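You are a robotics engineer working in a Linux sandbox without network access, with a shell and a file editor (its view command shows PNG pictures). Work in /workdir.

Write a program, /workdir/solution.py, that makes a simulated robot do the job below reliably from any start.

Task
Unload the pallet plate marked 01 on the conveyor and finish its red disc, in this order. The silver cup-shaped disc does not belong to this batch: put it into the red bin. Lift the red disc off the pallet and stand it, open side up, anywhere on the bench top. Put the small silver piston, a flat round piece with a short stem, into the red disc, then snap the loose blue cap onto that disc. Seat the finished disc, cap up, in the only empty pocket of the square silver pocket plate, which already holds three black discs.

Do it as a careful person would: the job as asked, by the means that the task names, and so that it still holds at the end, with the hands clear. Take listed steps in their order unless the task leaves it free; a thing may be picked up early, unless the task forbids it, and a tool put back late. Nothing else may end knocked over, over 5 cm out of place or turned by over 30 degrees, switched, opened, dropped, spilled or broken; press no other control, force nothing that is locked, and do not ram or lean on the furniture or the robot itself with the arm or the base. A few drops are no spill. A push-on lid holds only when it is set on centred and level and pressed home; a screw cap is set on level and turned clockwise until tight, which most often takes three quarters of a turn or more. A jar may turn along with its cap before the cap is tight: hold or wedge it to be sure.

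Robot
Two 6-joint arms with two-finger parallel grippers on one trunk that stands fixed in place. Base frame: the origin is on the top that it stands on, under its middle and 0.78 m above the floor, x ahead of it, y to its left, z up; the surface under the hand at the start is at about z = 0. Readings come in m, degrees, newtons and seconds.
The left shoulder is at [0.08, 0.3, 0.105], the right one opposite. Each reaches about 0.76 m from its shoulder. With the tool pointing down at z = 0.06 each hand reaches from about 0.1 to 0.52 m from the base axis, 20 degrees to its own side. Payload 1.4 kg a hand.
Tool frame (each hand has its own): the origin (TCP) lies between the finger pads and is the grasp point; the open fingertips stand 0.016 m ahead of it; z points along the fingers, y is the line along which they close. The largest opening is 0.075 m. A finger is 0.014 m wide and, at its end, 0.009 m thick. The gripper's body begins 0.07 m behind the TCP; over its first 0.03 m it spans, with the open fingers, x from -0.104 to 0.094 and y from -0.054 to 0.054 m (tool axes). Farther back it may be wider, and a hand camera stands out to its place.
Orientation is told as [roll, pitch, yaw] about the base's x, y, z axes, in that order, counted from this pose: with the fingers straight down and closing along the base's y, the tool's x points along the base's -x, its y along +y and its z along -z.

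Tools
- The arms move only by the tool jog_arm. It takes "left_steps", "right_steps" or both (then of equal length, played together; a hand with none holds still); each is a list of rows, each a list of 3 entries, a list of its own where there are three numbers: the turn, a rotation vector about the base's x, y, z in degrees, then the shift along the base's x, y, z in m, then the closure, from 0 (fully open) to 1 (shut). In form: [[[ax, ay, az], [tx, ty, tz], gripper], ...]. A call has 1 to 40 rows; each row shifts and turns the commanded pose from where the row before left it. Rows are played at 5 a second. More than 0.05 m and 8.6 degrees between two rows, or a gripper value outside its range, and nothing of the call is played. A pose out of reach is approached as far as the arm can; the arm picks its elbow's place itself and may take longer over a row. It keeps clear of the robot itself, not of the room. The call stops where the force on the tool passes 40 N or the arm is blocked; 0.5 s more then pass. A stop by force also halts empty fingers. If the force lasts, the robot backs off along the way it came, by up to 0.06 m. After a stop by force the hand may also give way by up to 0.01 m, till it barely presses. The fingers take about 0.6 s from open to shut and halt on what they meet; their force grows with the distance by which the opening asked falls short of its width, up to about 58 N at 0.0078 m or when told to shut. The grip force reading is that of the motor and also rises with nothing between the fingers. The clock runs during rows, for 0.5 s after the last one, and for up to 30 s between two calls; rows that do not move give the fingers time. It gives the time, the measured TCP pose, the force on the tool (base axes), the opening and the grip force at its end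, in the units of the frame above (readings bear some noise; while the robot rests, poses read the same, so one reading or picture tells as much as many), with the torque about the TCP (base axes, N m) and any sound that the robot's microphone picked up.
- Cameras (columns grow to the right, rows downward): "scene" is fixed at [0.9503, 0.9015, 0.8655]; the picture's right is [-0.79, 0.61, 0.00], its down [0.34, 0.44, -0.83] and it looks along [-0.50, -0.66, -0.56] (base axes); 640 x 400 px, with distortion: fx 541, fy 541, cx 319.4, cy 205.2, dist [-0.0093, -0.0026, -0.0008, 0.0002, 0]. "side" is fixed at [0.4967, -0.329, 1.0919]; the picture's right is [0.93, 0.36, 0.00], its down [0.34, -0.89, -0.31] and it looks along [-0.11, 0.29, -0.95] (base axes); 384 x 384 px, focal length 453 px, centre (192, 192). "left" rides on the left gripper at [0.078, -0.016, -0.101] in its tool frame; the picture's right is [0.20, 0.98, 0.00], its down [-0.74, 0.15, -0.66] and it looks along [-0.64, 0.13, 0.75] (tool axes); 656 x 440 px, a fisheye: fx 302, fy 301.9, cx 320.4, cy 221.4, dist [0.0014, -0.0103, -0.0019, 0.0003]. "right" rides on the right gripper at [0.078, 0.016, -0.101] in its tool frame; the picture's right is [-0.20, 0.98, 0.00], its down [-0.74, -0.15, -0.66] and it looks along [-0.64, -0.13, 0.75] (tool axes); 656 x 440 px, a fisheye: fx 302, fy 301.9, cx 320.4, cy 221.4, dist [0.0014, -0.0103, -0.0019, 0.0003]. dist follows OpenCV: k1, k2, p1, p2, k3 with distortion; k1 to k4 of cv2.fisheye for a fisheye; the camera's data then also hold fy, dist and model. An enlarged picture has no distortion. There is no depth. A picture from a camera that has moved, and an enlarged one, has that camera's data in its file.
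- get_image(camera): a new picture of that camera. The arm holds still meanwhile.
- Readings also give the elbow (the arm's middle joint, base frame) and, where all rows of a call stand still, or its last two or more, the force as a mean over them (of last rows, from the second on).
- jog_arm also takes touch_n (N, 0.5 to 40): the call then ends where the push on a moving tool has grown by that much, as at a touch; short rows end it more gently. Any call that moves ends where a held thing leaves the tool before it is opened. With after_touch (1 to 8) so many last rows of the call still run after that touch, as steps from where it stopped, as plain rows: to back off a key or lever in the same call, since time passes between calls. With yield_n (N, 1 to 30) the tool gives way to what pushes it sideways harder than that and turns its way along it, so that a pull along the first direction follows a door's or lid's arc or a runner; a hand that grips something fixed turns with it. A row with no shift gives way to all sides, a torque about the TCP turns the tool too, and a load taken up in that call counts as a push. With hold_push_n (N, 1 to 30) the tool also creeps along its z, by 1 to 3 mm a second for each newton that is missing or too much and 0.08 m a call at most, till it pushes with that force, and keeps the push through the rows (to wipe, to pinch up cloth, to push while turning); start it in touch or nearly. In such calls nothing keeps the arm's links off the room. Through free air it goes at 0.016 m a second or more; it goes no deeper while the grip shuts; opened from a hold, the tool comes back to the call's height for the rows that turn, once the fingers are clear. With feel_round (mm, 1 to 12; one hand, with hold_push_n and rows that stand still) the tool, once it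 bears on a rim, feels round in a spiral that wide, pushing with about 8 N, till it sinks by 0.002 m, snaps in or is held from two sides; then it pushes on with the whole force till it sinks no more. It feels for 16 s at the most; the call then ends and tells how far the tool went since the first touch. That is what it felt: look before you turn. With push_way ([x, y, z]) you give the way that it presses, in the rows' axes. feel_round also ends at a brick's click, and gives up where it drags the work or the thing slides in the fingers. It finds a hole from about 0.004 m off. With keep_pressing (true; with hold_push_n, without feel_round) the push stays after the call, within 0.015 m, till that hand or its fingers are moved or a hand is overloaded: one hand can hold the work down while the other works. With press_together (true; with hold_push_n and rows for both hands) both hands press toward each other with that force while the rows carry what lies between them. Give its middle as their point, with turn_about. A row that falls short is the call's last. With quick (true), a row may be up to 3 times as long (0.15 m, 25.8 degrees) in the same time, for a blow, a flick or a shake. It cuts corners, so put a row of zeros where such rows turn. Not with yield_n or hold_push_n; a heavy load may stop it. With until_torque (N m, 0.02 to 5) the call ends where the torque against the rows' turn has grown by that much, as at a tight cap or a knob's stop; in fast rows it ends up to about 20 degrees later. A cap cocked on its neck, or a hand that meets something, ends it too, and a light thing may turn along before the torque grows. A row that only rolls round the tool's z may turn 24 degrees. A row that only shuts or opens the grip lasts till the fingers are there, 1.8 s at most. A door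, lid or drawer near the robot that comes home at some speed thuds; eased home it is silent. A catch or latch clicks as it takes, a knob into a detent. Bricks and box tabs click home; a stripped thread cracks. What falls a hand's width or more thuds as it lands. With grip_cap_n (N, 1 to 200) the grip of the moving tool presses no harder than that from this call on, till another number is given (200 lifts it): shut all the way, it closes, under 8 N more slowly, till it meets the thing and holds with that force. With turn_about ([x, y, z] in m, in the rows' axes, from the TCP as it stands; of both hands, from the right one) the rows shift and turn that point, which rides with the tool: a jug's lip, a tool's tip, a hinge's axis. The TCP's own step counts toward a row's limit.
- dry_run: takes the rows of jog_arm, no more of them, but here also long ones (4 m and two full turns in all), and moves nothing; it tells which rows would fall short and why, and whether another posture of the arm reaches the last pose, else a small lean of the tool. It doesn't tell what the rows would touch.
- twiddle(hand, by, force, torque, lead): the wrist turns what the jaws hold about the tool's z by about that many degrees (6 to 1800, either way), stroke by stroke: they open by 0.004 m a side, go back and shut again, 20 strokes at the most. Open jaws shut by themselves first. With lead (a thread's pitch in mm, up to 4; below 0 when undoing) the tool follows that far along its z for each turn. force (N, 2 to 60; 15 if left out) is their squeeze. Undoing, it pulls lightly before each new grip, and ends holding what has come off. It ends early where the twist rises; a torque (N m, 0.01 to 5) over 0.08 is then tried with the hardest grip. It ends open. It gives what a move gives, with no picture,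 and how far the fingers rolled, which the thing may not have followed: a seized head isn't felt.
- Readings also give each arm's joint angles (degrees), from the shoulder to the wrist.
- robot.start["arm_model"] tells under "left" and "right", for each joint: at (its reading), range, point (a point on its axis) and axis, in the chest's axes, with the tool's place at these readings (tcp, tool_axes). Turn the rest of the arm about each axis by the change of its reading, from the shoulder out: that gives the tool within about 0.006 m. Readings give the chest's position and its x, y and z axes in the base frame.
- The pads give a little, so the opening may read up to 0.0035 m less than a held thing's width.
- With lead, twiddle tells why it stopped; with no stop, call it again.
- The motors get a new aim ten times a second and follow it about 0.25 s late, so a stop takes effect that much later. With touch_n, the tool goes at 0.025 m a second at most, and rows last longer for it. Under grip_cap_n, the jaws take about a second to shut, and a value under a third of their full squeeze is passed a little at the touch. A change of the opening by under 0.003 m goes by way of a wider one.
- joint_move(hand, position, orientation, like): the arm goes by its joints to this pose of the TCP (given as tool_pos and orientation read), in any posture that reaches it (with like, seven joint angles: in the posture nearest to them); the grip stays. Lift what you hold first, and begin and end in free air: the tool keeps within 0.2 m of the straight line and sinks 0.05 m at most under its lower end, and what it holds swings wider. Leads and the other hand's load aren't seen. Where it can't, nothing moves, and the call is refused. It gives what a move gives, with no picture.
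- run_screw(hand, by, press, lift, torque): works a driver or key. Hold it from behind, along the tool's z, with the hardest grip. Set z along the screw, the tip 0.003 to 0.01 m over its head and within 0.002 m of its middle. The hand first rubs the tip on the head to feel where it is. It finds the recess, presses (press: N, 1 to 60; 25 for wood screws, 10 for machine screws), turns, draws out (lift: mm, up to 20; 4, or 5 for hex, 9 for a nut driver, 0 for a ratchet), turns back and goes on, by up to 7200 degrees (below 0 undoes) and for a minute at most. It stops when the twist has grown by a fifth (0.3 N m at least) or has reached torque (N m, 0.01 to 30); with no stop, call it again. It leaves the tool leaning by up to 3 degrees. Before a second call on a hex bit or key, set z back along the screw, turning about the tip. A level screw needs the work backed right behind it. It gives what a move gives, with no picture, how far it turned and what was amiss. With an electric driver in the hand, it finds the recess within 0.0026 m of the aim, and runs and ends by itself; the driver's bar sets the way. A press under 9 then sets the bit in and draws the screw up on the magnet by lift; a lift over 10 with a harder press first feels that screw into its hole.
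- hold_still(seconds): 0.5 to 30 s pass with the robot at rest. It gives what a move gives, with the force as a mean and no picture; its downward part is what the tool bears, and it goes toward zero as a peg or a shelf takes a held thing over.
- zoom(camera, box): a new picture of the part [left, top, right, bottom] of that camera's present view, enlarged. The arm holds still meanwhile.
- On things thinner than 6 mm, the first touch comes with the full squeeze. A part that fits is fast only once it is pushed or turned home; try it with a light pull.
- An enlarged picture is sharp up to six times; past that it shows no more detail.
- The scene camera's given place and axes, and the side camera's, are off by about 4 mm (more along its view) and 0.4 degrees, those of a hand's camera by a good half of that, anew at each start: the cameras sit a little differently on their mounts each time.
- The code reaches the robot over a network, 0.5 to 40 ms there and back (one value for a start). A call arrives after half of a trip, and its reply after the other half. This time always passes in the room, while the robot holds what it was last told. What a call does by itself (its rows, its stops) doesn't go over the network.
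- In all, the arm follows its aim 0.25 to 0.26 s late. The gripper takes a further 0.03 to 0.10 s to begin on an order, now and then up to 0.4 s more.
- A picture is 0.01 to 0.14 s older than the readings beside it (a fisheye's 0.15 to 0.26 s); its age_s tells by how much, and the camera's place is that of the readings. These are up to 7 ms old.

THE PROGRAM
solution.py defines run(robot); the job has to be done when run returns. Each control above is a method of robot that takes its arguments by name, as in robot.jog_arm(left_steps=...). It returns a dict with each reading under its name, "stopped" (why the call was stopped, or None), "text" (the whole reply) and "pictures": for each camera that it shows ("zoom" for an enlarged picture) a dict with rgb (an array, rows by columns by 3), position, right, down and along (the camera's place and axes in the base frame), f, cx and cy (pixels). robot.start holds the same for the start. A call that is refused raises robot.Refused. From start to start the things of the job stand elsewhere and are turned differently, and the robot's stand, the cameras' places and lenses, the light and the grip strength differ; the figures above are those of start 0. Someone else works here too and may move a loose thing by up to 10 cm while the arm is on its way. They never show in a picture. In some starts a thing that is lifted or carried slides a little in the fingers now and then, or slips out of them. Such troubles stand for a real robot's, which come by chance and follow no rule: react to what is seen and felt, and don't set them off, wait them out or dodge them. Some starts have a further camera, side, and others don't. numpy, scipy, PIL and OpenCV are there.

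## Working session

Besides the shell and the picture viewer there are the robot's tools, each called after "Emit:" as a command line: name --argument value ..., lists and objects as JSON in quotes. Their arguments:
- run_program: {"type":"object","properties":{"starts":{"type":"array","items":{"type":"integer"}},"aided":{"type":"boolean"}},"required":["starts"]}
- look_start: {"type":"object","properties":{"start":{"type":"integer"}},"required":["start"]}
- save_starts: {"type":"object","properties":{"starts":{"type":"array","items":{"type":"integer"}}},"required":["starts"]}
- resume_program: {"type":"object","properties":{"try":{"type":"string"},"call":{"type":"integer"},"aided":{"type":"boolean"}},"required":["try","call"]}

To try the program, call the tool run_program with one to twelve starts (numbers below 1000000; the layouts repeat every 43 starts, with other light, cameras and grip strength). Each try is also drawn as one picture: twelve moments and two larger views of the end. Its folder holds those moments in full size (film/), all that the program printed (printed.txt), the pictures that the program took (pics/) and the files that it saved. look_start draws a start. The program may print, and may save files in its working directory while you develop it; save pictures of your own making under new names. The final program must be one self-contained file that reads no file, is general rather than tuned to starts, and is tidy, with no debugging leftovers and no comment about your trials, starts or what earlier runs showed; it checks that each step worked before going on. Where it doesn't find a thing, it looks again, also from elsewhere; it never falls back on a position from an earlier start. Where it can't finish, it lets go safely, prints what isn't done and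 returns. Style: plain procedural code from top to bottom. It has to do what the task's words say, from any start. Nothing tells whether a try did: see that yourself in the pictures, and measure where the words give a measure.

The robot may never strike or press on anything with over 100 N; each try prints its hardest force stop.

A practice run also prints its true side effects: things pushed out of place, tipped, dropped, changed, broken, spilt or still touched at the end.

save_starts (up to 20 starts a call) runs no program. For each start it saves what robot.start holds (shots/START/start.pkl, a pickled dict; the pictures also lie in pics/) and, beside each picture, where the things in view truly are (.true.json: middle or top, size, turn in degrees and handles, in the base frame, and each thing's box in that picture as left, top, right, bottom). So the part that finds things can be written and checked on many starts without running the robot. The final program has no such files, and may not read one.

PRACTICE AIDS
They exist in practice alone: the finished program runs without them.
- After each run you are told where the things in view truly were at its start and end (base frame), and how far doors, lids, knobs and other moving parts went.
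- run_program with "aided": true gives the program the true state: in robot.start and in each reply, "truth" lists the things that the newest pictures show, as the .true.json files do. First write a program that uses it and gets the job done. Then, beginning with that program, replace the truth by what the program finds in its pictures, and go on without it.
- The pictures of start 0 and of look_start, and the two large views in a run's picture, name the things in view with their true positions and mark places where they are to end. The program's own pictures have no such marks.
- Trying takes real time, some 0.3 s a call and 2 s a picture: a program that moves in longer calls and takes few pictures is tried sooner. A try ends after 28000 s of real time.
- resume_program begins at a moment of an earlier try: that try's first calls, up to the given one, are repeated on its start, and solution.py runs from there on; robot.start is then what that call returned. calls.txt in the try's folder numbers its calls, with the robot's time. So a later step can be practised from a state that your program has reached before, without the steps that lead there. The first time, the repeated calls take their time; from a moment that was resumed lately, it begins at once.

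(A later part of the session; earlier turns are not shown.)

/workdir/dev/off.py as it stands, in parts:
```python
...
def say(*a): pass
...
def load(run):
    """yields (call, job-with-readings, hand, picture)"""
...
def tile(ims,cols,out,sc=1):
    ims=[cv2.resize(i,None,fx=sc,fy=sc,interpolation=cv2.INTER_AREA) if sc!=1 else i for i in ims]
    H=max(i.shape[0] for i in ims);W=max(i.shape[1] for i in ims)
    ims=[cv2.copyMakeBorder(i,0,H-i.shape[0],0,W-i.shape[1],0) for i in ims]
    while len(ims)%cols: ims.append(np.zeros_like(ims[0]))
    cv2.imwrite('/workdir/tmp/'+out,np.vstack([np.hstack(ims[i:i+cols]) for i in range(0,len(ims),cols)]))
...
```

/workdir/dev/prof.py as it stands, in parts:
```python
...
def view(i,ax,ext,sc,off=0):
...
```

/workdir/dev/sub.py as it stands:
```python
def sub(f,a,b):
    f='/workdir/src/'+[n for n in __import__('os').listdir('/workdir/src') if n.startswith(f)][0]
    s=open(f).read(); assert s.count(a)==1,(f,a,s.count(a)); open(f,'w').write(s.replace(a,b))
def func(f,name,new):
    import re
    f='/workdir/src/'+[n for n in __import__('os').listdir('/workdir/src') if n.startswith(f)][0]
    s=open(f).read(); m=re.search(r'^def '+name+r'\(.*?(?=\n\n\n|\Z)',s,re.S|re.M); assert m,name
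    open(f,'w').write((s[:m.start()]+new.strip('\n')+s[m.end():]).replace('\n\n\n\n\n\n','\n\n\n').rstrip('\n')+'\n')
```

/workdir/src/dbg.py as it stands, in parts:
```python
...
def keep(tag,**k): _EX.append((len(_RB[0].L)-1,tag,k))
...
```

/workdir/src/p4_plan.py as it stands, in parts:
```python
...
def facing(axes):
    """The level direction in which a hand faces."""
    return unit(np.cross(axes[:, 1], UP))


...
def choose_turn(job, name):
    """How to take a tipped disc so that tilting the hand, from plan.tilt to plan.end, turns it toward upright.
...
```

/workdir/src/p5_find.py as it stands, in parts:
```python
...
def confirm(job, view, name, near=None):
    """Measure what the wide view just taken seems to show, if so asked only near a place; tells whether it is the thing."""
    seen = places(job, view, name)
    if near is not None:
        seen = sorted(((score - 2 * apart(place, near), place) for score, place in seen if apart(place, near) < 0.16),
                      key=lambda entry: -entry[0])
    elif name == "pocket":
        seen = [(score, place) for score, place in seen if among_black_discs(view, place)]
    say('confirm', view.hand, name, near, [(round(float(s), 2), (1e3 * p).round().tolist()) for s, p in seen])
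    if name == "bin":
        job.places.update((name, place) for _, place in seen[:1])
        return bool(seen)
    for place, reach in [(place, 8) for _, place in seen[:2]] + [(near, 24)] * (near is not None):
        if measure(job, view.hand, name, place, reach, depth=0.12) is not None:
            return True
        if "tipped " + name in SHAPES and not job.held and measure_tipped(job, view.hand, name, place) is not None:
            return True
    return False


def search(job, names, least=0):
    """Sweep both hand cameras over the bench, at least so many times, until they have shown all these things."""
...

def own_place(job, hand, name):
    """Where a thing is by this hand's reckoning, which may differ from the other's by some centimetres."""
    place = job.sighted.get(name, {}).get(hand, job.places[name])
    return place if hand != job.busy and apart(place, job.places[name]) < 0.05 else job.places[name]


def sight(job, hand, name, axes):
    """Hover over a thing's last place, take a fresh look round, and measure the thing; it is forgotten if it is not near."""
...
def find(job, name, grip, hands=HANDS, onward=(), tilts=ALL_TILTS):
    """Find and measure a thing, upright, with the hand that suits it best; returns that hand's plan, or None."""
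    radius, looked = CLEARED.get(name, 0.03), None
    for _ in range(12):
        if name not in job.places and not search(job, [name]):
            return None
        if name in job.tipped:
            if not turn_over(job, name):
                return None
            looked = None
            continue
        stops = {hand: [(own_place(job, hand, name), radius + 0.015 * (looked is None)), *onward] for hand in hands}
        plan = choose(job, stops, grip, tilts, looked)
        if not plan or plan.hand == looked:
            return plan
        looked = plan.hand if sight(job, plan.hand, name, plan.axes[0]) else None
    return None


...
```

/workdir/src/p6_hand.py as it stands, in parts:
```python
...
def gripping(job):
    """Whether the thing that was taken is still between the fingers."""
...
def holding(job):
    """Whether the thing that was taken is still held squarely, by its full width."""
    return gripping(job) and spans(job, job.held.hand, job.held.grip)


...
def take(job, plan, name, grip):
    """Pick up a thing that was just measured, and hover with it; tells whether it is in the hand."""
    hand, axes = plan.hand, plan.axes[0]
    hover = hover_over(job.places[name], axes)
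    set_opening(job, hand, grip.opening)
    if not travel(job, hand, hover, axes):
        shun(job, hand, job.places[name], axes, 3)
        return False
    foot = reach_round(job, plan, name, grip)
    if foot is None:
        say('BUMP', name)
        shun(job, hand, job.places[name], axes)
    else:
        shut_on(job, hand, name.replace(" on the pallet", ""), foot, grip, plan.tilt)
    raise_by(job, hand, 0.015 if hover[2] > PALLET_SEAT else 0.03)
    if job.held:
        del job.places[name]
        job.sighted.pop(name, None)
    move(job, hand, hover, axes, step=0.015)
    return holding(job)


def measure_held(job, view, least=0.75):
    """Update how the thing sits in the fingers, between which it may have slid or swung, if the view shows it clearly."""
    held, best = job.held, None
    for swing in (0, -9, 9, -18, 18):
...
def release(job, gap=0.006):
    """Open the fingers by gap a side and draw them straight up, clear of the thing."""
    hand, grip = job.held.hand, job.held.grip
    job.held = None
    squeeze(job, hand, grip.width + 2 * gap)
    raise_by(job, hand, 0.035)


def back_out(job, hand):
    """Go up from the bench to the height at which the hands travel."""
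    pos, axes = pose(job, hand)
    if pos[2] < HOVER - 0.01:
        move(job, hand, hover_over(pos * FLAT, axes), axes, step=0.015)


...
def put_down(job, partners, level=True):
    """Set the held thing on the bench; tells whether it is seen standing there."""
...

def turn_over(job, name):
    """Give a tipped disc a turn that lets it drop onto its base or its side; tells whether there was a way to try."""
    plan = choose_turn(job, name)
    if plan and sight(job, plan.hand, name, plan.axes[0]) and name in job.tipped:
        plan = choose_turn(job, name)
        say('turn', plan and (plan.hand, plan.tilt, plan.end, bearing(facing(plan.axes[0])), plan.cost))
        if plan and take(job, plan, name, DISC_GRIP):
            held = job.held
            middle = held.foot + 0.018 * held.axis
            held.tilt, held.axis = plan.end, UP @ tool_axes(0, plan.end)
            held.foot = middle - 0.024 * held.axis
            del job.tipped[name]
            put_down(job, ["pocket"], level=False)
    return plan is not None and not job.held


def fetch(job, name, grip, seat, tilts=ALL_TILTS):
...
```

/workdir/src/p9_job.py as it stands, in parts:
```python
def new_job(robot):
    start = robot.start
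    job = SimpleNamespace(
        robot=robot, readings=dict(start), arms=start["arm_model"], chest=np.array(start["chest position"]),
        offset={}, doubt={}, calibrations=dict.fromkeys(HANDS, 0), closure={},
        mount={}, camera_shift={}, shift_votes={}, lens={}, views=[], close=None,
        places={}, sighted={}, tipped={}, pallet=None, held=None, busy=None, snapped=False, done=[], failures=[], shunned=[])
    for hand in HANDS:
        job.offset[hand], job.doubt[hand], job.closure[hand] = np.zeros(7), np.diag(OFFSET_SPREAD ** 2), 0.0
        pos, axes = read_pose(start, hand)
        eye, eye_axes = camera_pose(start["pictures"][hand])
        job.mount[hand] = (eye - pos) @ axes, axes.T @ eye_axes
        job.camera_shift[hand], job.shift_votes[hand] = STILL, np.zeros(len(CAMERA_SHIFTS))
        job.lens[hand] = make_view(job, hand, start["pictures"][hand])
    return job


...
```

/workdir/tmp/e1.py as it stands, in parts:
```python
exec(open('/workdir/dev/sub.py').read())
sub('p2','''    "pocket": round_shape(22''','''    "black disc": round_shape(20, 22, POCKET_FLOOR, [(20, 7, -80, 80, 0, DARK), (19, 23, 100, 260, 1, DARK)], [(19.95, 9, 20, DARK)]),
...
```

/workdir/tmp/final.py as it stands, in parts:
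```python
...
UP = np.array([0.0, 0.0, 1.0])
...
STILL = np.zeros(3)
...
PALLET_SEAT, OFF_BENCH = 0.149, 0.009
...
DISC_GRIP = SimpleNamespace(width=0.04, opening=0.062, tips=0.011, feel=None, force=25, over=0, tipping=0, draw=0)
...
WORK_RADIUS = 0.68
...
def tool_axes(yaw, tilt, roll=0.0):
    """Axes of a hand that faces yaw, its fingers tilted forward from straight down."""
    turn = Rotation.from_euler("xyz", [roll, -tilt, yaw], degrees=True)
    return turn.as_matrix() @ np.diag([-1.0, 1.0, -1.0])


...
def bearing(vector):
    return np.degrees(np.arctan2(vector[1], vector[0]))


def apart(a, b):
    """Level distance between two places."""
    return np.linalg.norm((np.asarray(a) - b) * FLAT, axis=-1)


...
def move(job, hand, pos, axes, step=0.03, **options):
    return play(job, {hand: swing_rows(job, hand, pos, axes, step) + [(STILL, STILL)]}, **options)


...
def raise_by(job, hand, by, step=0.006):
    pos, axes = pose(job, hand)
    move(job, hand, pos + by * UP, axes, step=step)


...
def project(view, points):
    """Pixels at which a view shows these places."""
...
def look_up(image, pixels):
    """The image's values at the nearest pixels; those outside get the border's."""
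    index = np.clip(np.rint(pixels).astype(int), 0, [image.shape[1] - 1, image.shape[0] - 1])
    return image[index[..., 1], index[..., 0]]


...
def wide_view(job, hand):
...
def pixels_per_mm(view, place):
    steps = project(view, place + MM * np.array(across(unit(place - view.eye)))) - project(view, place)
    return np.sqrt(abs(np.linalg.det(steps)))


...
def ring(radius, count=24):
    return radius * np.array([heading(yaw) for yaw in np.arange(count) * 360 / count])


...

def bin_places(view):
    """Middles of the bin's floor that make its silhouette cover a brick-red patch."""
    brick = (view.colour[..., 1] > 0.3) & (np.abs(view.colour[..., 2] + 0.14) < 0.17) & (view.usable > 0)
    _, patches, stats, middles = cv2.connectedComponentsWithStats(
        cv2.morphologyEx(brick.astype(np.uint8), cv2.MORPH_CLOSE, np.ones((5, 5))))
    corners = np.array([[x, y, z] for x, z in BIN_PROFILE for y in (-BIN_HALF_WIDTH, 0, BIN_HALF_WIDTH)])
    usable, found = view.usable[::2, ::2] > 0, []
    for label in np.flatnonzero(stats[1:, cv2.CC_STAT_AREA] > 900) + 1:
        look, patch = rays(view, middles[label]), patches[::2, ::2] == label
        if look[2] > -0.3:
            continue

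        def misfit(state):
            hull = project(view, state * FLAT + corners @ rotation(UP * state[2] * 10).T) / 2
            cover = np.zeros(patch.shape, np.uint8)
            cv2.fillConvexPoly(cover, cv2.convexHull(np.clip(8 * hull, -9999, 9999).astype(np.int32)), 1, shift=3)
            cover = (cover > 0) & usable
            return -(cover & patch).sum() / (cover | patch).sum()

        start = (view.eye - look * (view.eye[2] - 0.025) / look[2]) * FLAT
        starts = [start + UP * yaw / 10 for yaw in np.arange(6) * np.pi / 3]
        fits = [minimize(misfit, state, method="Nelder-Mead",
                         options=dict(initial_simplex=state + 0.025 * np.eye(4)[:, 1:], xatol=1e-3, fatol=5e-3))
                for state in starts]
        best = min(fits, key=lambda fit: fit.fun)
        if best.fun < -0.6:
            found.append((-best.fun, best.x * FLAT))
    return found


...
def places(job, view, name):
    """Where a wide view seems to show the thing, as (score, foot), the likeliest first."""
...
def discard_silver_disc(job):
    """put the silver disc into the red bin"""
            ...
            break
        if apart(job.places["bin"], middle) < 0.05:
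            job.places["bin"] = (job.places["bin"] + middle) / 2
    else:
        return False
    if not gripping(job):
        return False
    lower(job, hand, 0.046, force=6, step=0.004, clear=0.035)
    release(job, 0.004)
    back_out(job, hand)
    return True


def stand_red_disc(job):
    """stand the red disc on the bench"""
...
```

```bash
cd /workdir && cp -r src tmp/src_054 && cat > tmp/e.py <<'EOF'
exec(open('/workdir/dev/sub.py').read())
sub('p6','''    raise_by(job, hand, 0.015 if hover[2] > PALLET_SEAT else 0.03)
    if job.held:
        del job.places[name]
        job.sighted.pop(name, None)
    move(job, hand, hover, axes, step=0.015)
    return holding(job)
''','''    raise_by(job, hand, 0.015 if hover[2] > PALLET_SEAT else 0.03)
    move(job, hand, hover, axes, step=0.015)
    if job.held:
        del job.places[name]
        job.sighted.pop(name, None)
        if not gripping(job):
            # What slips out this early may have dropped straight back.
            job.places[name] = foot
            sight(job, hand, name, axes)
    return holding(job)
''')
func('p6','turn_over','''def turn_over(job, name):
    """Give a tipped disc a turn that lets it drop onto its base or its side; one that no hand gets at is given up."""
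    plan = choose_turn(job, name)
    if plan and sight(job, plan.hand, name, plan.axes[0]) and name in job.tipped:
        plan = choose_turn(job, name)
        say('turn', plan and (plan.hand, plan.tilt, plan.end, bearing(facing(plan.axes[0])), plan.cost))
        if plan and take(job, plan, name, DISC_GRIP):
            held = job.held
            middle = held.foot + 0.018 * held.axis
            held.tilt, held.axis = plan.end, UP @ tool_axes(0, plan.end)
            held.foot = middle - 0.024 * held.axis
            del job.tipped[name]
            put_down(job, ["pocket"], level=False)
    if not plan:
        give_up(job, name)
''')
sub('p5','''        if name in job.tipped:
            if not turn_over(job, name):
                return None
            looked = None
            continue
''','''        if name in job.tipped:
            turn_over(job, name)
            if job.held:
                return None
            looked = None
            continue
''')
sub('p5','''def own_place(job, hand, name):''','''def give_up(job, name):
    """Forget a sighting that no hand gets at, and pass it over from now on: it may be of something else."""
    say('GIVE UP', name, job.places[name])
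    job.given_up.append((name, job.places.pop(name)))
    job.tipped.pop(name, None)


def own_place(job, hand, name):''')
sub('p5','''    seen = places(job, view, name)
    if near is not None:''','''    seen = [(score, place) for score, place in places(job, view, name)
            if all(what != name or apart(place, where) > 0.05 for what, where in job.given_up)]
    if near is not None:''')
sub('p7','''places={}, sighted={}, tipped={}, pallet=None,''','''places={}, sighted={}, tipped={}, given_up=[], pallet=None,''')
EOF
python tmp/e.py; grep -n "given_up" src/*.py; cat dev/sub.py; cat dev/off.py | head -40; ls runs | tail -8
```

```text
src/p5_find.py:104:            if all(what != name or apart(place, where) > 0.05 for what, where in job.given_up)]
src/p5_find.py:144:    job.given_up.append((name, job.places.pop(name)))
def sub(f,a,b):
    f='/workdir/src/'+[n for n in __import__('os').listdir('/workdir/src') if n.startswith(f)][0]
    s=open(f).read(); assert s.count(a)==1,(f,a,s.count(a)); open(f,'w').write(s.replace(a,b))
def func(f,name,new):
    import re
    f='/workdir/src/'+[n for n in __import__('os').listdir('/workdir/src') if n.startswith(f)][0]
    s=open(f).read(); m=re.search(r'^def '+name+r'\(.*?(?=\n\n\n|\Z)',s,re.S|re.M); assert m,name
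    open(f,'w').write((s[:m.start()]+new.strip('\n')+s[m.end():]).replace('\n\n\n\n\n\n','\n\n\n').rstrip('\n')+'\n')
import pickle,glob,json,os,time,sys
for _f in sorted(glob.glob('/workdir/src/p*.py')): exec(compile(open(_f).read(),_f,'exec'))
def say(*a): pass
def keep(*a,**k): pass
def truth(s):
    T={}
    for f in glob.glob(f'/workdir/shots/{s%43}/pics/*.true.json'):
        for t in json.load(open(f))['things']:
            p=np.array(t.get('centre',t.get('top'))); n=t['name']
            if n=='piston': T['piston']=p*FLAT
            if 'second pocket' in n: T['pocket']=p; T['cap']=p*FLAT+[-.097,-.193,0]
            if n=='rejects bin': T['bin']=p*FLAT; T['binyaw']=t['yaw']
            if n=='disc' and p[2]>.1: T.setdefault('d',[]).append(p*FLAT+.149*UP)
    d=sorted(T.pop('d'),key=lambda p:p[1]); T['silver']=d[0]; T['red']=d[-1]
    return T
def load(run):
    """yields (call, job-with-readings, hand, picture)"""
    L=pickle.load(open(run+'/log.pkl','rb')); L,EX=L if isinstance(L,tuple) else (L,[]); files=sorted(glob.glob(run+'/pics/*.png')); st=dict(L[0][2]); st['pictures']=dict(st['pictures'])
    if 'arm_model' not in st: st=pickle.load(open(f"/workdir/shots/{int(run.split('start')[1])%43}/start.pkl",'rb'))
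    else:
        for c in HANDS: st['pictures'][c]=dict(st['pictures'][c],rgb=cv2.imread(run+f'/pics/000_{c}.png')[:,:,::-1])
    job=new_job(SimpleNamespace(start=st)); files=[f for f in files if not os.path.basename(f).startswith('000_')]; out=[]; i=0
    for n,(name,k,r) in enumerate(L):
        if n==0: continue
        job.readings.update({a:b for a,b in r.items() if a.startswith(('left','right'))})
        if name in('get_image','zoom'):
            f=files[i]; i+=1
            if k['camera'] in HANDS:
                pic=dict(list(r['pictures'].values())[0],rgb=cv2.imread(f)[:,:,::-1].copy())
                v=make_view(job,k['camera'],pic); v.call=n; v.file=f; v.truth=r.get('truth'); out.append(v)
    return job,out,L,EX
def wide(v):
    v.slopes=slopes_of(v.rgb,1.1); v.bare=bare_bench(v); return v
def tile(ims,cols,out,sc=1):
    ims=[cv2.resize(i,None,fx=sc,fy=sc,interpolation=cv2.INTER_AREA) if sc!=1 else i for i in ims]
    H=max(i.shape[0] for i in ims);W=max(i.shape[1] for i in ims)
    ims=[cv2.copyMakeBorder(i,0,H-i.shape[0],0,W-i.shape[1],0) for i in ims]
    while len(ims)%cols: ims.append(np.zeros_like(ims[0]))
    cv2.imwrite('/workdir/tmp/'+out,np.vstack([np.hstack(ims[i:i+cols]) for i in range(0,len(ims),cols)]))
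def mm(v): return np.round(np.asarray(v)*1e3).astype(int).tolist()
053_start211
053_start254
054_start125
054_start168
054_start193
054_start297
054_start340
054_start383Traceback (most recent call last):
  File "/workdir/tmp/e.py", line 59, in <module>
    sub('p7','''places={}, sighted={}, tipped={}, pallet=None,''','''places={}, sighted={}, tipped={}, given_up=[], pallet=None,''')
    ~~~^^^^^^^^^^^^^^^^^^^^^^^^^^^^^^^^^^^^^^^^^^^^^^^^^^^^^^^^^^^^^^^^^^^^^^^^^^^^^^^^^^^^^^^^^^^^^^^^^^^^^^^^^^^^^^^^^^^^^^^^^^^^^
  File "<string>", line 3, in sub
AssertionError: ('/workdir/src/p7_steps.py', 'places={}, sighted={}, tipped={}, pallet=None,', 0)
```

```bash
cd /workdir && cat > tmp/e.py <<'EOF'
exec(open('/workdir/dev/sub.py').read())
sub('p9','''places={}, sighted={}, tipped={}, pallet=None, held=None, busy=None, snapped=False, done=[], failures=[], shunned=[])''',
'''places={}, sighted={}, tipped={}, given_up=[], shunned=[],
        pallet=None, held=None, busy=None, snapped=False, done=[], failures=[])''')
sub('p5','''        if not plan or plan.hand == looked:
            return plan
        looked = plan.hand if sight(job, plan.hand, name, plan.axes[0]) else None
''','''        if not plan and apart(job.places[name], STILL) > WORK_RADIUS:
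            give_up(job, name)
        elif not plan or plan.hand == looked:
            return plan
        looked = plan.hand if plan and sight(job, plan.hand, name, plan.axes[0]) else None
''')
sub('p3','''def bin_places(view):
    """Middles of the bin's floor that make its silhouette cover a brick-red patch."""
    brick = (view.colour[..., 1] > 0.3) & (np.abs(view.colour[..., 2] + 0.14) < 0.17) & (view.usable > 0)
    _, patches, stats, middles = cv2.connectedComponentsWithStats(
        cv2.morphologyEx(brick.astype(np.uint8), cv2.MORPH_CLOSE, np.ones((5, 5))))
''','''def brick_red(view):
    """The pixels that have the bin's colour."""
    brick = (view.colour[..., 1] > 0.3) & (np.abs(view.colour[..., 2] + 0.14) < 0.17) & (view.usable > 0)
    return cv2.morphologyEx(brick.astype(np.uint8), cv2.MORPH_CLOSE, np.ones((5, 5)))


def shows_filled(view, middle):
    """Whether something grey, of at least half a disc's size, lies within the outline of the bin."""
    _, patches, stats, _ = cv2.connectedComponentsWithStats(brick_red(view))
    labels = np.unique(look_up(patches, project(view, middle + ring(0.045) + 0.02 * UP)))
    labels = labels[(labels > 0) & (stats[labels, cv2.CC_STAT_AREA] > 300)]
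    inside = np.zeros_like(view.usable)
    if len(labels):
        cv2.fillConvexPoly(inside, cv2.convexHull(np.argwhere(np.isin(patches, labels))[:, ::-1]), 1)
    grey = cv2.morphologyEx(inside & view.usable & (view.colour[..., 1] < 0.2), cv2.MORPH_OPEN, np.ones((11, 11)))
    say('   filled', grey.sum() / pixels_per_mm(view, middle + 0.02 * UP) ** 2)
    keep('filled', middle=(middle - view.eye) @ view.axes, up=UP @ view.axes, grey=np.packbits(grey), inside=np.packbits(inside))
    return grey.sum() > 600 * pixels_per_mm(view, middle + 0.02 * UP) ** 2


def bin_places(view):
    """Middles of the bin's floor that make its silhouette cover a brick-red patch."""
    _, patches, stats, middles = cv2.connectedComponentsWithStats(brick_red(view))
''')
sub('p7','''    release(job, 0.004)
    back_out(job, hand)
    return True


def stand_red_disc''','''    release(job, 0.004)
    back_out(job, hand)
    return shows_filled(wide_view(job, hand), job.places["bin"])


def stand_red_disc''')
EOF
python tmp/e.py; cat > tmp/x1.py <<'EOF'


_confirm = confirm
def confirm(job, view, name, near=None):
    r = _confirm(job, view, name, near)
    if name == "bin" and r:
        shows_filled(view, job.places["bin"])
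    return r


def run(robot):
    job = new_job(robot)
    search(job, ["red disc on the pallet", "bin"], least=1)
    say('=====', 'discard')
    say('result', discard_silver_disc(job))
EOF
sh build.sh tmp/x1.py; cat build.sh
```

```text
cd /workdir; cat src/p?_*.py $1 src/dbg.py > solution.py; python -c "import ast;ast.parse(open('solution.py').read())"; python -m pyflakes solution.py 2>/dev/null | grep -v redefinition
```

Emit:
run_program --starts '[130,131,133,134,135,136,137,138]' --aided true

```text
start 130: the program ran to its end; ended at 54 s after 36 calls; force stops 0; side effects: none; picture: runs/055_start130/film.png
truly, at the start (base frame, m): disc middle [0.564, -0.015, 0.161], turned 0.0 degrees; rejects bin middle [0.479, -0.17, 0.025], turned 171.0 degrees; disc middle [0.564, 0.111, 0.161], turned 0.0 degrees; work bench top [0.225, 0.4, 0.0], turned 0.0 degrees; piston middle [0.404, 0.262, 0.008], turned -87.0 degrees; silver plate second pocket top [0.53, 0.123, 0.008], turned 0.0 degrees; conveyor stop button middle [0.432, 0.399, 0.06], slid to -0.0 (shut 0.0, open 0.004); conveyor start button middle [0.432, 0.438, 0.06], slid to -0.0 (shut 0.0, open 0.004); belt speed dial middle [0.441, 0.485, 0.064], turned to 0.0 degrees (shut -45.0, open 45.0); parts scale middle [0.588, -0.35, 0.009], turned 0.0 degrees; cap middle [0.433, -0.07, 0.004], turned 0.0 degrees; destination switch middle [0.443, 0.553, 0.064], turned to -45.0 degrees (shut -45.0, open 45.0); main switch middle [0.496, 0.553, 0.064], turned to 90.0 degrees (shut 0.0, open 90.0); cap middle [0.596, 0.123, 0.031], turned 0.0 degrees; disc middle [0.596, 0.123, 0.019], turned 0.0 degrees; parts scale tare button middle [0.64, -0.412, 0.019], slid to -0.0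 (shut 0.0, open 0.002)
truly, at the end (base frame, m): disc middle [0.467, -0.169, 0.016], turned -15.0 degrees; rejects bin middle [0.479, -0.17, 0.025], turned 171.0 degrees; disc middle [0.564, 0.111, 0.161], turned 0.0 degrees; work bench top [0.225, 0.4, 0.0], turned 0.0 degrees; piston middle [0.404, 0.262, 0.008], turned -87.0 degrees; silver plate second pocket top [0.53, 0.123, 0.008], turned 0.0 degrees; cap middle [0.433, -0.07, 0.004], turned 0.0 degrees; disc tray middle [0.265, 0.55, 0.008], turned 0.0 degrees; parts scale middle [0.588, -0.35, 0.009], turned 0.0 degrees; conveyor start button middle [0.432, 0.438, 0.06], slid to -0.0 (shut 0.0, open 0.004); conveyor stop button middle [0.432, 0.399, 0.06], slid to -0.0 (shut 0.0, open 0.004); disc middle [0.53, 0.057, 0.019], turned 0.0 degrees; pallet plate middle [0.595, 0.048, 0.13], turned 0.0 degrees; belt speed dial middle [0.441, 0.485, 0.064], turned to 0.0 degrees (shut -45.0, open 45.0); disc middle [0.596, 0.057, 0.019], turned 0.0 degrees; destination switch middle [0.443, 0.553, 0.064], turned to -45.0 degrees (shut -45.0, open 45.0)
truly, parts that move: conveyor stop button slides from 0 (shut) to 4 (open) mm: -0 at the start, -0 to -0 on the way, -0 at the end; conveyor start button slides from 0 (shut) to 4 (open) mm: -0 at the start, -0 to -0 on the way, -0 at the end; belt speed dial turns from -45 (shut) to 45 (open) degrees: 0 at the start, 0 to 0 on the way, 0 at the end; destination switch turns from -45 (shut) to 45 (open) degrees: -45 at the start, -45 to -45 on the way, -45 at the end; main switch turns from 0 (shut) to 90 (open) degrees: 90 at the start, 90 to 90 on the way, 90 at the end; parts scale tare button slides from 0 (shut) to 2 (open) mm: -0 at the start, -0 to -0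 on the way, -0 at the end; emergency stop slides from 0 (shut) to 8 (open) mm: 0 at the start, 0 to 0 on the way, 0 at the end

start 131: the program ran to its end; ended at 56 s after 36 calls; force stops 0; side effects: none; picture: runs/055_start131/film.png
truly, at the start (base frame, m): disc middle [0.564, -0.065, 0.161], turned 0.0 degrees; rejects bin middle [0.384, -0.297, 0.025], turned -100.0 degrees; disc middle [0.564, 0.061, 0.161], turned 0.0 degrees; work bench top [0.225, 0.35, 0.0], turned 0.0 degrees; piston middle [0.278, 0.037, 0.008], turned 115.0 degrees; silver plate second pocket top [0.347, -0.056, 0.008], turned 0.0 degrees; conveyor stop button middle [0.432, 0.349, 0.06], slid to -0.0 (shut 0.0, open 0.004); emergency stop middle [0.49, 0.349, 0.081], slid to 0.0 (shut 0.0, open 0.008); conveyor start button middle [0.432, 0.388, 0.06], slid to -0.0 (shut 0.0, open 0.004); belt speed dial middle [0.441, 0.435, 0.064], turned to 0.0 degrees (shut -45.0, open 45.0); cap middle [0.25, -0.249, 0.004], turned 0.0 degrees; disc middle [0.413, -0.122, 0.019], turned 0.0 degrees; disc middle [0.347, -0.122, 0.019], turned 0.0 degrees; destination switch middle [0.443, 0.503, 0.064], turned to -45.0 degrees (shut -45.0, open 45.0); main switch middle [0.496, 0.503, 0.064], turned to 90.0 degrees (shut 0.0, open 90.0); pocket plate middle [0.38, -0.089, 0.008], turned 0.0 degrees
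truly, at the end (base frame, m): disc middle [0.368, -0.301, 0.016], turned -6.0 degrees; rejects bin middle [0.384, -0.297, 0.025], turned -100.0 degrees; disc middle [0.564, 0.061, 0.161], turned 0.0 degrees; work bench top [0.225, 0.35, 0.0], turned 0.0 degrees; piston middle [0.278, 0.037, 0.008], turned 115.0 degrees; silver plate second pocket top [0.347, -0.056, 0.008], turned 0.0 degrees; cap middle [0.25, -0.249, 0.004], turned 0.0 degrees; disc middle [0.347, -0.122, 0.019], turned 0.0 degrees; disc middle [0.413, -0.122, 0.019], turned 0.0 degrees; disc tray middle [0.265, 0.5, 0.008], turned 0.0 degrees; pocket plate middle [0.38, -0.089, 0.008], turned 0.0 degrees; belt speed dial middle [0.441, 0.435, 0.064], turned to 0.0 degrees (shut -45.0, open 45.0); conveyor start button middle [0.432, 0.388, 0.06], slid to -0.0 (shut 0.0, open 0.004); parts scale middle [0.588, -0.4, 0.009], turned 0.0 degrees; cap middle [0.413, -0.056, 0.031], turned 0.0 degrees; destination switch middle [0.443, 0.503, 0.064], turned to -45.0 degrees (shut -45.0, open 45.0)
truly, parts that move: conveyor stop button slides from 0 (shut) to 4 (open) mm: -0 at the start, -0 to -0 on the way, -0 at the end; emergency stop slides from 0 (shut) to 8 (open) mm: 0 at the start, 0 to 0 on the way, 0 at the end; conveyor start button slides from 0 (shut) to 4 (open) mm: -0 at the start, -0 to -0 on the way, -0 at the end; belt speed dial turns from -45 (shut) to 45 (open) degrees: 0 at the start, 0 to 0 on the way, 0 at the end; destination switch turns from -45 (shut) to 45 (open) degrees: -45 at the start, -45 to -45 on the way, -45 at the end; main switch turns from 0 (shut) to 90 (open) degrees: 90 at the start, 90 to 90 on the way, 90 at the end; pallet gate slides from 0 (shut) to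 24 (open) mm: 0 at the start, 0 to 0 on the way, 0 at the end

start 133: the program ran to its end; ended at 59 s after 35 calls; force stops 0; side effects: none; picture: runs/055_start133/film.png
truly, at the start (base frame, m): disc middle [0.564, -0.015, 0.161], turned 0.0 degrees; rejects bin middle [0.422, -0.331, 0.025], turned -94.0 degrees; disc middle [0.564, 0.111, 0.161], turned 0.0 degrees; work bench top [0.225, 0.4, 0.0], turned 0.0 degrees; piston middle [0.257, 0.314, 0.008], turned -152.0 degrees; silver plate second pocket top [0.347, 0.086, 0.008], turned 0.0 degrees; conveyor stop button middle [0.432, 0.399, 0.06], slid to -0.0 (shut 0.0, open 0.004); emergency stop middle [0.49, 0.399, 0.081], slid to 0.0 (shut 0.0, open 0.008); conveyor start button middle [0.432, 0.438, 0.06], slid to -0.0 (shut 0.0, open 0.004); belt speed dial middle [0.441, 0.485, 0.064], turned to 0.0 degrees (shut -45.0, open 45.0); cap middle [0.413, 0.086, 0.031], turned 0.0 degrees; parts scale middle [0.588, -0.35, 0.009], turned 0.0 degrees; disc middle [0.413, 0.086, 0.019], turned 0.0 degrees; destination switch middle [0.443, 0.553, 0.064], turned to -45.0 degrees (shut -45.0, open 45.0); pocket plate middle [0.38, 0.053, 0.008], turned 0.0 degrees; cap middle [0.25, -0.107, 0.004], turned 0.0 degrees
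truly, at the end (base frame, m): disc middle [0.413, -0.338, 0.016], turned 15.0 degrees; rejects bin middle [0.422, -0.331, 0.025], turned -94.0 degrees; disc middle [0.564, 0.111, 0.161], turned 0.0 degrees; work bench top [0.225, 0.4, 0.0], turned 0.0 degrees; piston middle [0.257, 0.314, 0.008], turned -152.0 degrees; silver plate second pocket top [0.347, 0.086, 0.008], turned 0.0 degrees; parts scale middle [0.588, -0.35, 0.009], turned 0.0 degrees; disc tray middle [0.265, 0.55, 0.008], turned 0.0 degrees; conveyor start button middle [0.432, 0.438, 0.06], slid to -0.0 (shut 0.0, open 0.004); conveyor stop button middle [0.432, 0.399, 0.06], slid to -0.0 (shut 0.0, open 0.004); belt speed dial middle [0.441, 0.485, 0.064], turned to 0.0 degrees (shut -45.0, open 45.0); parts scale tare button middle [0.64, -0.412, 0.019], slid to -0.0 (shut 0.0, open 0.002); destination switch middle [0.443, 0.553, 0.064], turned to -45.0 degrees (shut -45.0, open 45.0); emergency stop middle [0.49, 0.399, 0.081], slid to 0.0 (shut 0.0, open 0.008); cap middle [0.25, -0.107, 0.004], turned 0.0 degrees; main switch middle [0.496, 0.553, 0.064], turned to 90.0 degrees (shut 0.0, open 90.0)
truly, parts that move: conveyor stop button slides from 0 (shut) to 4 (open) mm: -0 at the start, -0 to -0 on the way, -0 at the end; emergency stop slides from 0 (shut) to 8 (open) mm: 0 at the start, 0 to 0 on the way, 0 at the end; conveyor start button slides from 0 (shut) to 4 (open) mm: -0 at the start, -0 to -0 on the way, -0 at the end; belt speed dial turns from -45 (shut) to 45 (open) degrees: 0 at the start, 0 to 0 on the way, 0 at the end; destination switch turns from -45 (shut) to 45 (open) degrees: -45 at the start, -45 to -45 on the way, -45 at the end; main switch turns from 0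 (shut) to 90 (open) degrees: 90 at the start, 90 to 90 on the way, 90 at the end; pallet gate slides from 0 (shut) to 24 (open) mm: 0 at the start, 0 to 0 on the way, 0 at the end; measure button slides from 0 (shut) to 4 (open) mm: -0 at the start, -0 to -0 on the way, -0 at the end

start 134: the program ran to its end; ended at 56 s after 35 calls; force stops 0; side effects: none; picture: runs/055_start134/film.png
truly, at the start (base frame, m): disc middle [0.564, -0.065, 0.161], turned 0.0 degrees; rejects bin middle [0.383, -0.287, 0.025], turned -49.0 degrees; disc middle [0.564, 0.061, 0.161], turned 0.0 degrees; work bench top [0.225, 0.35, 0.0], turned 0.0 degrees; piston middle [0.206, 0.074, 0.008], turned 1.0 degrees; silver plate second pocket top [0.294, 0.073, 0.008], turned 0.0 degrees; conveyor stop button middle [0.432, 0.349, 0.06], slid to -0.0 (shut 0.0, open 0.004); emergency stop middle [0.49, 0.349, 0.081], slid to 0.0 (shut 0.0, open 0.008); conveyor start button middle [0.432, 0.388, 0.06], slid to -0.0 (shut 0.0, open 0.004); belt speed dial middle [0.441, 0.435, 0.064], turned to 0.0 degrees (shut -45.0, open 45.0); destination switch middle [0.443, 0.503, 0.064], turned to -45.0 degrees (shut -45.0, open 45.0); main switch middle [0.496, 0.503, 0.064], turned to 90.0 degrees (shut 0.0, open 90.0); parts scale middle [0.588, -0.4, 0.009], turned 0.0 degrees; cap middle [0.36, 0.073, 0.031], turned 0.0 degrees; disc middle [0.36, 0.073, 0.019], turned 0.0 degrees; disc tray middle [0.265, 0.5, 0.008], turned 0.0 degrees
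truly, at the end (base frame, m): disc middle [0.365, -0.289, 0.016], turned -23.0 degrees; rejects bin middle [0.383, -0.287, 0.025], turned -49.0 degrees; disc middle [0.564, 0.061, 0.161], turned 0.0 degrees; work bench top [0.225, 0.35, 0.0], turned 0.0 degrees; piston middle [0.206, 0.074, 0.008], turned 1.0 degrees; silver plate second pocket top [0.294, 0.073, 0.008], turned 0.0 degrees; disc tray middle [0.265, 0.5, 0.008], turned 0.0 degrees; belt speed dial middle [0.441, 0.435, 0.064], turned to 0.0 degrees (shut -45.0, open 45.0); conveyor start button middle [0.432, 0.388, 0.06], slid to -0.0 (shut 0.0, open 0.004); parts scale middle [0.588, -0.4, 0.009], turned 0.0 degrees; destination switch middle [0.443, 0.503, 0.064], turned to -45.0 degrees (shut -45.0, open 45.0); cap middle [0.197, -0.12, 0.004], turned 0.0 degrees; conveyor stop button middle [0.432, 0.349, 0.06], slid to -0.0 (shut 0.0, open 0.004); pallet gate middle [0.471, 0.6, 0.135], slid to 0.0 (shut 0.0, open 0.024); emergency stop middle [0.49, 0.349, 0.081], slid to 0.0 (shut 0.0, open 0.008); main switch middle [0.496, 0.503, 0.064], turned to 90.0 degrees (shut 0.0, open 90.0)
truly, parts that move: conveyor stop button slides from 0 (shut) to 4 (open) mm: -0 at the start, -0 to -0 on the way, -0 at the end; emergency stop slides from 0 (shut) to 8 (open) mm: 0 at the start, 0 to 0 on the way, 0 at the end; conveyor start button slides from 0 (shut) to 4 (open) mm: -0 at the start, -0 to -0 on the way, -0 at the end; belt speed dial turns from -45 (shut) to 45 (open) degrees: 0 at the start, 0 to 0 on the way, 0 at the end; destination switch turns from -45 (shut) to 45 (open) degrees: -45 at the start, -45 to -45 on the way, -45 at the end; main switch turns from 0 (shut) to 90 (open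) degrees: 90 at the start, 90 to 90 on the way, 90 at the end; pallet gate slides from 0 (shut) to 24 (open) mm: 0 at the start, 0 to 0 on the way, 0 at the end; parts scale tare button slides from 0 (shut) to 2 (open) mm: -0 at the start, -0 to -0 on the way, -0 at the end

start 135: the program ran to its end; ended at 52 s after 43 calls; force stops 0; side effects: none; picture: runs/055_start135/film.png
truly, at the start (base frame, m): disc middle [0.564, -0.115, 0.161], turned 0.0 degrees; rejects bin middle [0.428, -0.161, 0.025], turned -63.0 degrees; disc middle [0.564, 0.011, 0.161], turned 0.0 degrees; work bench top [0.225, 0.3, 0.0], turned 0.0 degrees; piston middle [0.244, 0.232, 0.008], turned 3.0 degrees; silver plate second pocket top [0.347, 0.166, 0.008], turned 0.0 degrees; conveyor stop button middle [0.432, 0.299, 0.06], slid to -0.0 (shut 0.0, open 0.004); conveyor start button middle [0.432, 0.338, 0.06], slid to -0.0 (shut 0.0, open 0.004); emergency stop middle [0.49, 0.299, 0.081], slid to 0.0 (shut 0.0, open 0.008); belt speed dial middle [0.441, 0.385, 0.064], turned to 0.0 degrees (shut -45.0, open 45.0); cap middle [0.413, 0.166, 0.031], turned 0.0 degrees; disc middle [0.413, 0.166, 0.019], turned 0.0 degrees; destination switch middle [0.443, 0.453, 0.064], turned to -45.0 degrees (shut -45.0, open 45.0); main switch middle [0.496, 0.453, 0.064], turned to 90.0 degrees (shut 0.0, open 90.0); pocket plate middle [0.38, 0.133, 0.008], turned 0.0 degrees; disc middle [0.413, 0.1, 0.019], turned 0.0 degrees
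truly, at the end (base frame, m): disc middle [0.424, -0.161, 0.016], turned 1.0 degrees; rejects bin middle [0.428, -0.161, 0.025], turned -63.0 degrees; disc middle [0.564, 0.011, 0.161], turned 0.0 degrees; work bench top [0.225, 0.3, 0.0], turned 0.0 degrees; piston middle [0.244, 0.232, 0.008], turned 3.0 degrees; silver plate second pocket top [0.347, 0.166, 0.008], turned 0.0 degrees; disc tray middle [0.265, 0.45, 0.008], turned 0.0 degrees; pallet plate middle [0.595, -0.052, 0.13], turned 0.0 degrees; cap middle [0.25, -0.027, 0.004], turned 0.0 degrees; destination switch middle [0.443, 0.453, 0.064], turned to -45.0 degrees (shut -45.0, open 45.0); belt speed dial middle [0.441, 0.385, 0.064], turned to 0.0 degrees (shut -45.0, open 45.0); conveyor start button middle [0.432, 0.338, 0.06], slid to -0.0 (shut 0.0, open 0.004); pallet gate middle [0.471, 0.55, 0.135], slid to 0.0 (shut 0.0, open 0.024); conveyor stop button middle [0.432, 0.299, 0.06], slid to -0.0 (shut 0.0, open 0.004); disc middle [0.413, 0.1, 0.019], turned 0.0 degrees; disc middle [0.347, 0.1, 0.019], turned 0.0 degrees
truly, parts that move: conveyor stop button slides from 0 (shut) to 4 (open) mm: -0 at the start, -0 to -0 on the way, -0 at the end; conveyor start button slides from 0 (shut) to 4 (open) mm: -0 at the start, -0 to -0 on the way, -0 at the end; emergency stop slides from 0 (shut) to 8 (open) mm: 0 at the start, 0 to 0 on the way, 0 at the end; belt speed dial turns from -45 (shut) to 45 (open) degrees: 0 at the start, 0 to 0 on the way, 0 at the end; destination switch turns from -45 (shut) to 45 (open) degrees: -45 at the start, -45 to -45 on the way, -45 at the end; main switch turns from 0 (shut) to 90 (open) degrees: 90 at the start, 90 to 90 on the way, 90 at the end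; pallet gate slides from 0 (shut) to 24 (open) mm: 0 at the start, 0 to 0 on the way, 0 at the end; measure button slides from 0 (shut) to 4 (open) mm: -0 at the start, -0 to -0 on the way, -0 at the end

start 136: the program ran to its end; ended at 54 s after 35 calls; force stops 0; side effects: none; picture: runs/055_start136/film.png
truly, at the start (base frame, m): disc middle [0.564, -0.065, 0.161], turned 0.0 degrees; rejects bin middle [0.546, -0.24, 0.025], turned 0.0 degrees; disc middle [0.564, 0.061, 0.161], turned 0.0 degrees; work bench top [0.225, 0.35, 0.0], turned 0.0 degrees; piston middle [0.396, 0.22, 0.008], turned -156.0 degrees; silver plate second pocket top [0.523, 0.073, 0.008], turned 0.0 degrees; conveyor stop button middle [0.432, 0.349, 0.06], slid to -0.0 (shut 0.0, open 0.004); emergency stop middle [0.49, 0.349, 0.081], slid to 0.0 (shut 0.0, open 0.008); conveyor start button middle [0.432, 0.388, 0.06], slid to -0.0 (shut 0.0, open 0.004); belt speed dial middle [0.441, 0.435, 0.064], turned to 0.0 degrees (shut -45.0, open 45.0); cap middle [0.426, -0.12, 0.004], turned 0.0 degrees; destination switch middle [0.443, 0.503, 0.064], turned to -45.0 degrees (shut -45.0, open 45.0); main switch middle [0.496, 0.503, 0.064], turned to 90.0 degrees (shut 0.0, open 90.0); parts scale middle [0.588, -0.4, 0.009], turned 0.0 degrees; disc tray middle [0.265, 0.5, 0.008], turned 0.0 degrees; cap middle [0.589, 0.073, 0.031], turned 0.0 degrees
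truly, at the end (base frame, m): disc middle [0.541, -0.24, 0.016], turned -18.0 degrees; rejects bin middle [0.546, -0.24, 0.025], turned 0.0 degrees; disc middle [0.564, 0.061, 0.161], turned 0.0 degrees; work bench top [0.225, 0.35, 0.0], turned 0.0 degrees; piston middle [0.396, 0.22, 0.008], turned -156.0 degrees; silver plate second pocket top [0.523, 0.073, 0.008], turned 0.0 degrees; parts scale middle [0.588, -0.4, 0.009], turned 0.0 degrees; cap middle [0.426, -0.12, 0.004], turned 0.0 degrees; disc tray middle [0.265, 0.5, 0.008], turned 0.0 degrees; pallet plate middle [0.595, -0.002, 0.13], turned 0.0 degrees; belt speed dial middle [0.441, 0.435, 0.064], turned to 0.0 degrees (shut -45.0, open 45.0); conveyor start button middle [0.432, 0.388, 0.06], slid to -0.0 (shut 0.0, open 0.004); parts scale tare button middle [0.64, -0.462, 0.019], slid to -0.0 (shut 0.0, open 0.002); destination switch middle [0.443, 0.503, 0.064], turned to -45.0 degrees (shut -45.0, open 45.0); conveyor stop button middle [0.432, 0.349, 0.06], slid to -0.0 (shut 0.0, open 0.004); disc middle [0.523, 0.007, 0.019], turned 0.0 degrees
truly, parts that move: conveyor stop button slides from 0 (shut) to 4 (open) mm: -0 at the start, -0 to -0 on the way, -0 at the end; emergency stop slides from 0 (shut) to 8 (open) mm: 0 at the start, 0 to 0 on the way, 0 at the end; conveyor start button slides from 0 (shut) to 4 (open) mm: -0 at the start, -0 to -0 on the way, -0 at the end; belt speed dial turns from -45 (shut) to 45 (open) degrees: 0 at the start, 0 to 0 on the way, 0 at the end; destination switch turns from -45 (shut) to 45 (open) degrees: -45 at the start, -45 to -45 on the way, -45 at the end; main switch turns from 0 (shut) to 90 (open) degrees: 90 at the start, 90 to 90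 on the way, 90 at the end; parts scale tare button slides from 0 (shut) to 2 (open) mm: -0 at the start, -0 to -0 on the way, -0 at the end; pallet gate slides from 0 (shut) to 24 (open) mm: 0 at the start, 0 to 0 on the way, 0 at the end

start 137: the program ran to its end; ended at 56 s after 35 calls; force stops 0; side effects: none; picture: runs/055_start137/film.png
truly, at the start (base frame, m): disc middle [0.564, -0.065, 0.161], turned 0.0 degrees; rejects bin middle [0.412, -0.277, 0.025], turned -70.0 degrees; disc middle [0.564, 0.061, 0.161], turned 0.0 degrees; work bench top [0.225, 0.35, 0.0], turned 0.0 degrees; piston middle [0.42, 0.16, 0.008], turned -77.0 degrees; silver plate second pocket top [0.347, 0.022, 0.008], turned 0.0 degrees; conveyor stop button middle [0.432, 0.349, 0.06], slid to -0.0 (shut 0.0, open 0.004); emergency stop middle [0.49, 0.349, 0.081], slid to 0.0 (shut 0.0, open 0.008); conveyor start button middle [0.432, 0.388, 0.06], slid to -0.0 (shut 0.0, open 0.004); belt speed dial middle [0.441, 0.435, 0.064], turned to 0.0 degrees (shut -45.0, open 45.0); destination switch middle [0.443, 0.503, 0.064], turned to -45.0 degrees (shut -45.0, open 45.0); cap middle [0.25, -0.171, 0.004], turned 0.0 degrees; main switch middle [0.496, 0.503, 0.064], turned to 90.0 degrees (shut 0.0, open 90.0); parts scale middle [0.588, -0.4, 0.009], turned 0.0 degrees; disc tray middle [0.265, 0.5, 0.008], turned 0.0 degrees; disc middle [0.413, -0.044, 0.019], turned 0.0 degrees
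truly, at the end (base frame, m): disc middle [0.396, -0.271, 0.016], turned -52.0 degrees; rejects bin middle [0.412, -0.277, 0.025], turned -70.0 degrees; disc middle [0.564, 0.061, 0.161], turned 0.0 degrees; work bench top [0.225, 0.35, 0.0], turned 0.0 degrees; piston middle [0.42, 0.16, 0.008], turned -77.0 degrees; silver plate second pocket top [0.347, 0.022, 0.008], turned 0.0 degrees; disc tray middle [0.265, 0.5, 0.008], turned 0.0 degrees; cap middle [0.25, -0.171, 0.004], turned 0.0 degrees; parts scale middle [0.588, -0.4, 0.009], turned 0.0 degrees; disc middle [0.413, -0.044, 0.019], turned 0.0 degrees; belt speed dial middle [0.441, 0.435, 0.064], turned to 0.0 degrees (shut -45.0, open 45.0); conveyor start button middle [0.432, 0.388, 0.06], slid to -0.0 (shut 0.0, open 0.004); disc middle [0.347, -0.044, 0.019], turned 0.0 degrees; destination switch middle [0.443, 0.503, 0.064], turned to -45.0 degrees (shut -45.0, open 45.0); conveyor stop button middle [0.432, 0.349, 0.06], slid to -0.0 (shut 0.0, open 0.004); pocket plate middle [0.38, -0.011, 0.008], turned 0.0 degrees
truly, parts that move: conveyor stop button slides from 0 (shut) to 4 (open) mm: -0 at the start, -0 to -0 on the way, -0 at the end; emergency stop slides from 0 (shut) to 8 (open) mm: 0 at the start, 0 to 0 on the way, 0 at the end; conveyor start button slides from 0 (shut) to 4 (open) mm: -0 at the start, -0 to -0 on the way, -0 at the end; belt speed dial turns from -45 (shut) to 45 (open) degrees: 0 at the start, 0 to 0 on the way, 0 at the end; destination switch turns from -45 (shut) to 45 (open) degrees: -45 at the start, -45 to -45 on the way, -45 at the end; main switch turns from 0 (shut) to 90 (open) degrees: 90 at the start, 90 to 90 on the way, 90 at the end; parts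 scale tare button slides from 0 (shut) to 2 (open) mm: -0 at the start, -0 to -0 on the way, -0 at the end; pallet gate slides from 0 (shut) to 24 (open) mm: 0 at the start, 0 to 0 on the way, 0 at the end

start 138: the program ran to its end; ended at 53 s after 35 calls; force stops 0; side effects: none; picture: runs/055_start138/film.png
truly, at the start (base frame, m): disc middle [0.564, 0.035, 0.161], turned 0.0 degrees; rejects bin middle [0.216, -0.159, 0.025], turned -134.0 degrees; disc middle [0.564, 0.161, 0.161], turned 0.0 degrees; work bench top [0.225, 0.45, 0.0], turned 0.0 degrees; piston middle [0.256, 0.392, 0.008], turned -75.0 degrees; silver plate second pocket top [0.286, 0.173, 0.008], turned 0.0 degrees; cap middle [0.352, 0.173, 0.031], turned 0.0 degrees; conveyor stop button middle [0.432, 0.449, 0.06], slid to -0.0 (shut 0.0, open 0.004); disc middle [0.352, 0.173, 0.019], turned 0.0 degrees; emergency stop middle [0.49, 0.449, 0.081], slid to 0.0 (shut 0.0, open 0.008); conveyor start button middle [0.432, 0.488, 0.06], slid to -0.0 (shut 0.0, open 0.004); pocket plate middle [0.319, 0.14, 0.008], turned 0.0 degrees; parts scale middle [0.588, -0.3, 0.009], turned 0.0 degrees; disc middle [0.352, 0.107, 0.019], turned 0.0 degrees; disc middle [0.286, 0.107, 0.019], turned 0.0 degrees; belt speed dial middle [0.441, 0.535, 0.064], turned to 0.0 degrees (shut -45.0, open 45.0)
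truly, at the end (base frame, m): disc middle [0.22, -0.159, 0.016], turned -52.0 degrees; rejects bin middle [0.216, -0.159, 0.025], turned -134.0 degrees; disc middle [0.564, 0.161, 0.161], turned 0.0 degrees; work bench top [0.225, 0.45, 0.0], turned 0.0 degrees; piston middle [0.256, 0.392, 0.008], turned -75.0 degrees; silver plate second pocket top [0.286, 0.173, 0.008], turned 0.0 degrees; cap middle [0.189, -0.02, 0.004], turned 0.0 degrees; disc middle [0.286, 0.107, 0.019], turned 0.0 degrees; disc middle [0.352, 0.107, 0.019], turned 0.0 degrees; pocket plate middle [0.319, 0.14, 0.008], turned 0.0 degrees; cap middle [0.352, 0.173, 0.031], turned 0.0 degrees; disc middle [0.352, 0.173, 0.019], turned 0.0 degrees; parts scale middle [0.588, -0.3, 0.009], turned 0.0 degrees; parts scale tare button middle [0.64, -0.362, 0.019], slid to -0.0 (shut 0.0, open 0.002)
truly, parts that move: conveyor stop button slides from 0 (shut) to 4 (open) mm: -0 at the start, -0 to -0 on the way, -0 at the end; emergency stop slides from 0 (shut) to 8 (open) mm: 0 at the start, 0 to 0 on the way, 0 at the end; conveyor start button slides from 0 (shut) to 4 (open) mm: -0 at the start, -0 to -0 on the way, -0 at the end; belt speed dial turns from -45 (shut) to 45 (open) degrees: 0 at the start, 0 to 0 on the way, 0 at the end; parts scale tare button slides from 0 (shut) to 2 (open) mm: -0 at the start, -0 to -0 on the way, -0 at the end
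```

```bash
cd /workdir && for r in runs/055*; do echo $r $(grep -E "filled|result" $r/out.txt | awk '{print $NF}'); done; cat > tmp/v.py <<'EOF'
exec(open('dev/off.py').read())
ims=[]
for run in sorted(glob.glob('runs/055*'))[:6]:
    job,V,L,EX=load(run)
    c,_,k=[e for e in EX if e[1]=='filled'][-1]
    v=[v for v in V if v.call==c][0]
    im=v.rgb[:,:,::-1].copy()
    for key,col in (('inside',(0,255,0)),('grey',(255,0,0))):
        m=np.unpackbits(k[key])[:im.shape[0]*im.shape[1]].reshape(im.shape[:2])
        cv2.drawContours(im,cv2.findContours(m,cv2.RETR_LIST,cv2.CHAIN_APPROX_NONE)[0],-1,col,1)
    ims.append(im)
tile(ims,3,'a.png',0.7)
EOF
python tmp/v.py
```

```text
runs/055_start130 0.0 0.0 0.0 967.992 True
runs/055_start131 0.0 0.0 0.0 1110.024 True
runs/055_start133 0.0 0.0 0.0 1084.856 True
runs/055_start134 0.0 0.0 0.0 1045.709 True
runs/055_start135 0.0 0.0 0.0 1059.697 True
runs/055_start136 0.0 0.0 0.0 980.62 True
runs/055_start137 0.0 0.0 0.0 1108.818 True
runs/055_start138 0.0 0.0 0.0 949.355 True
```

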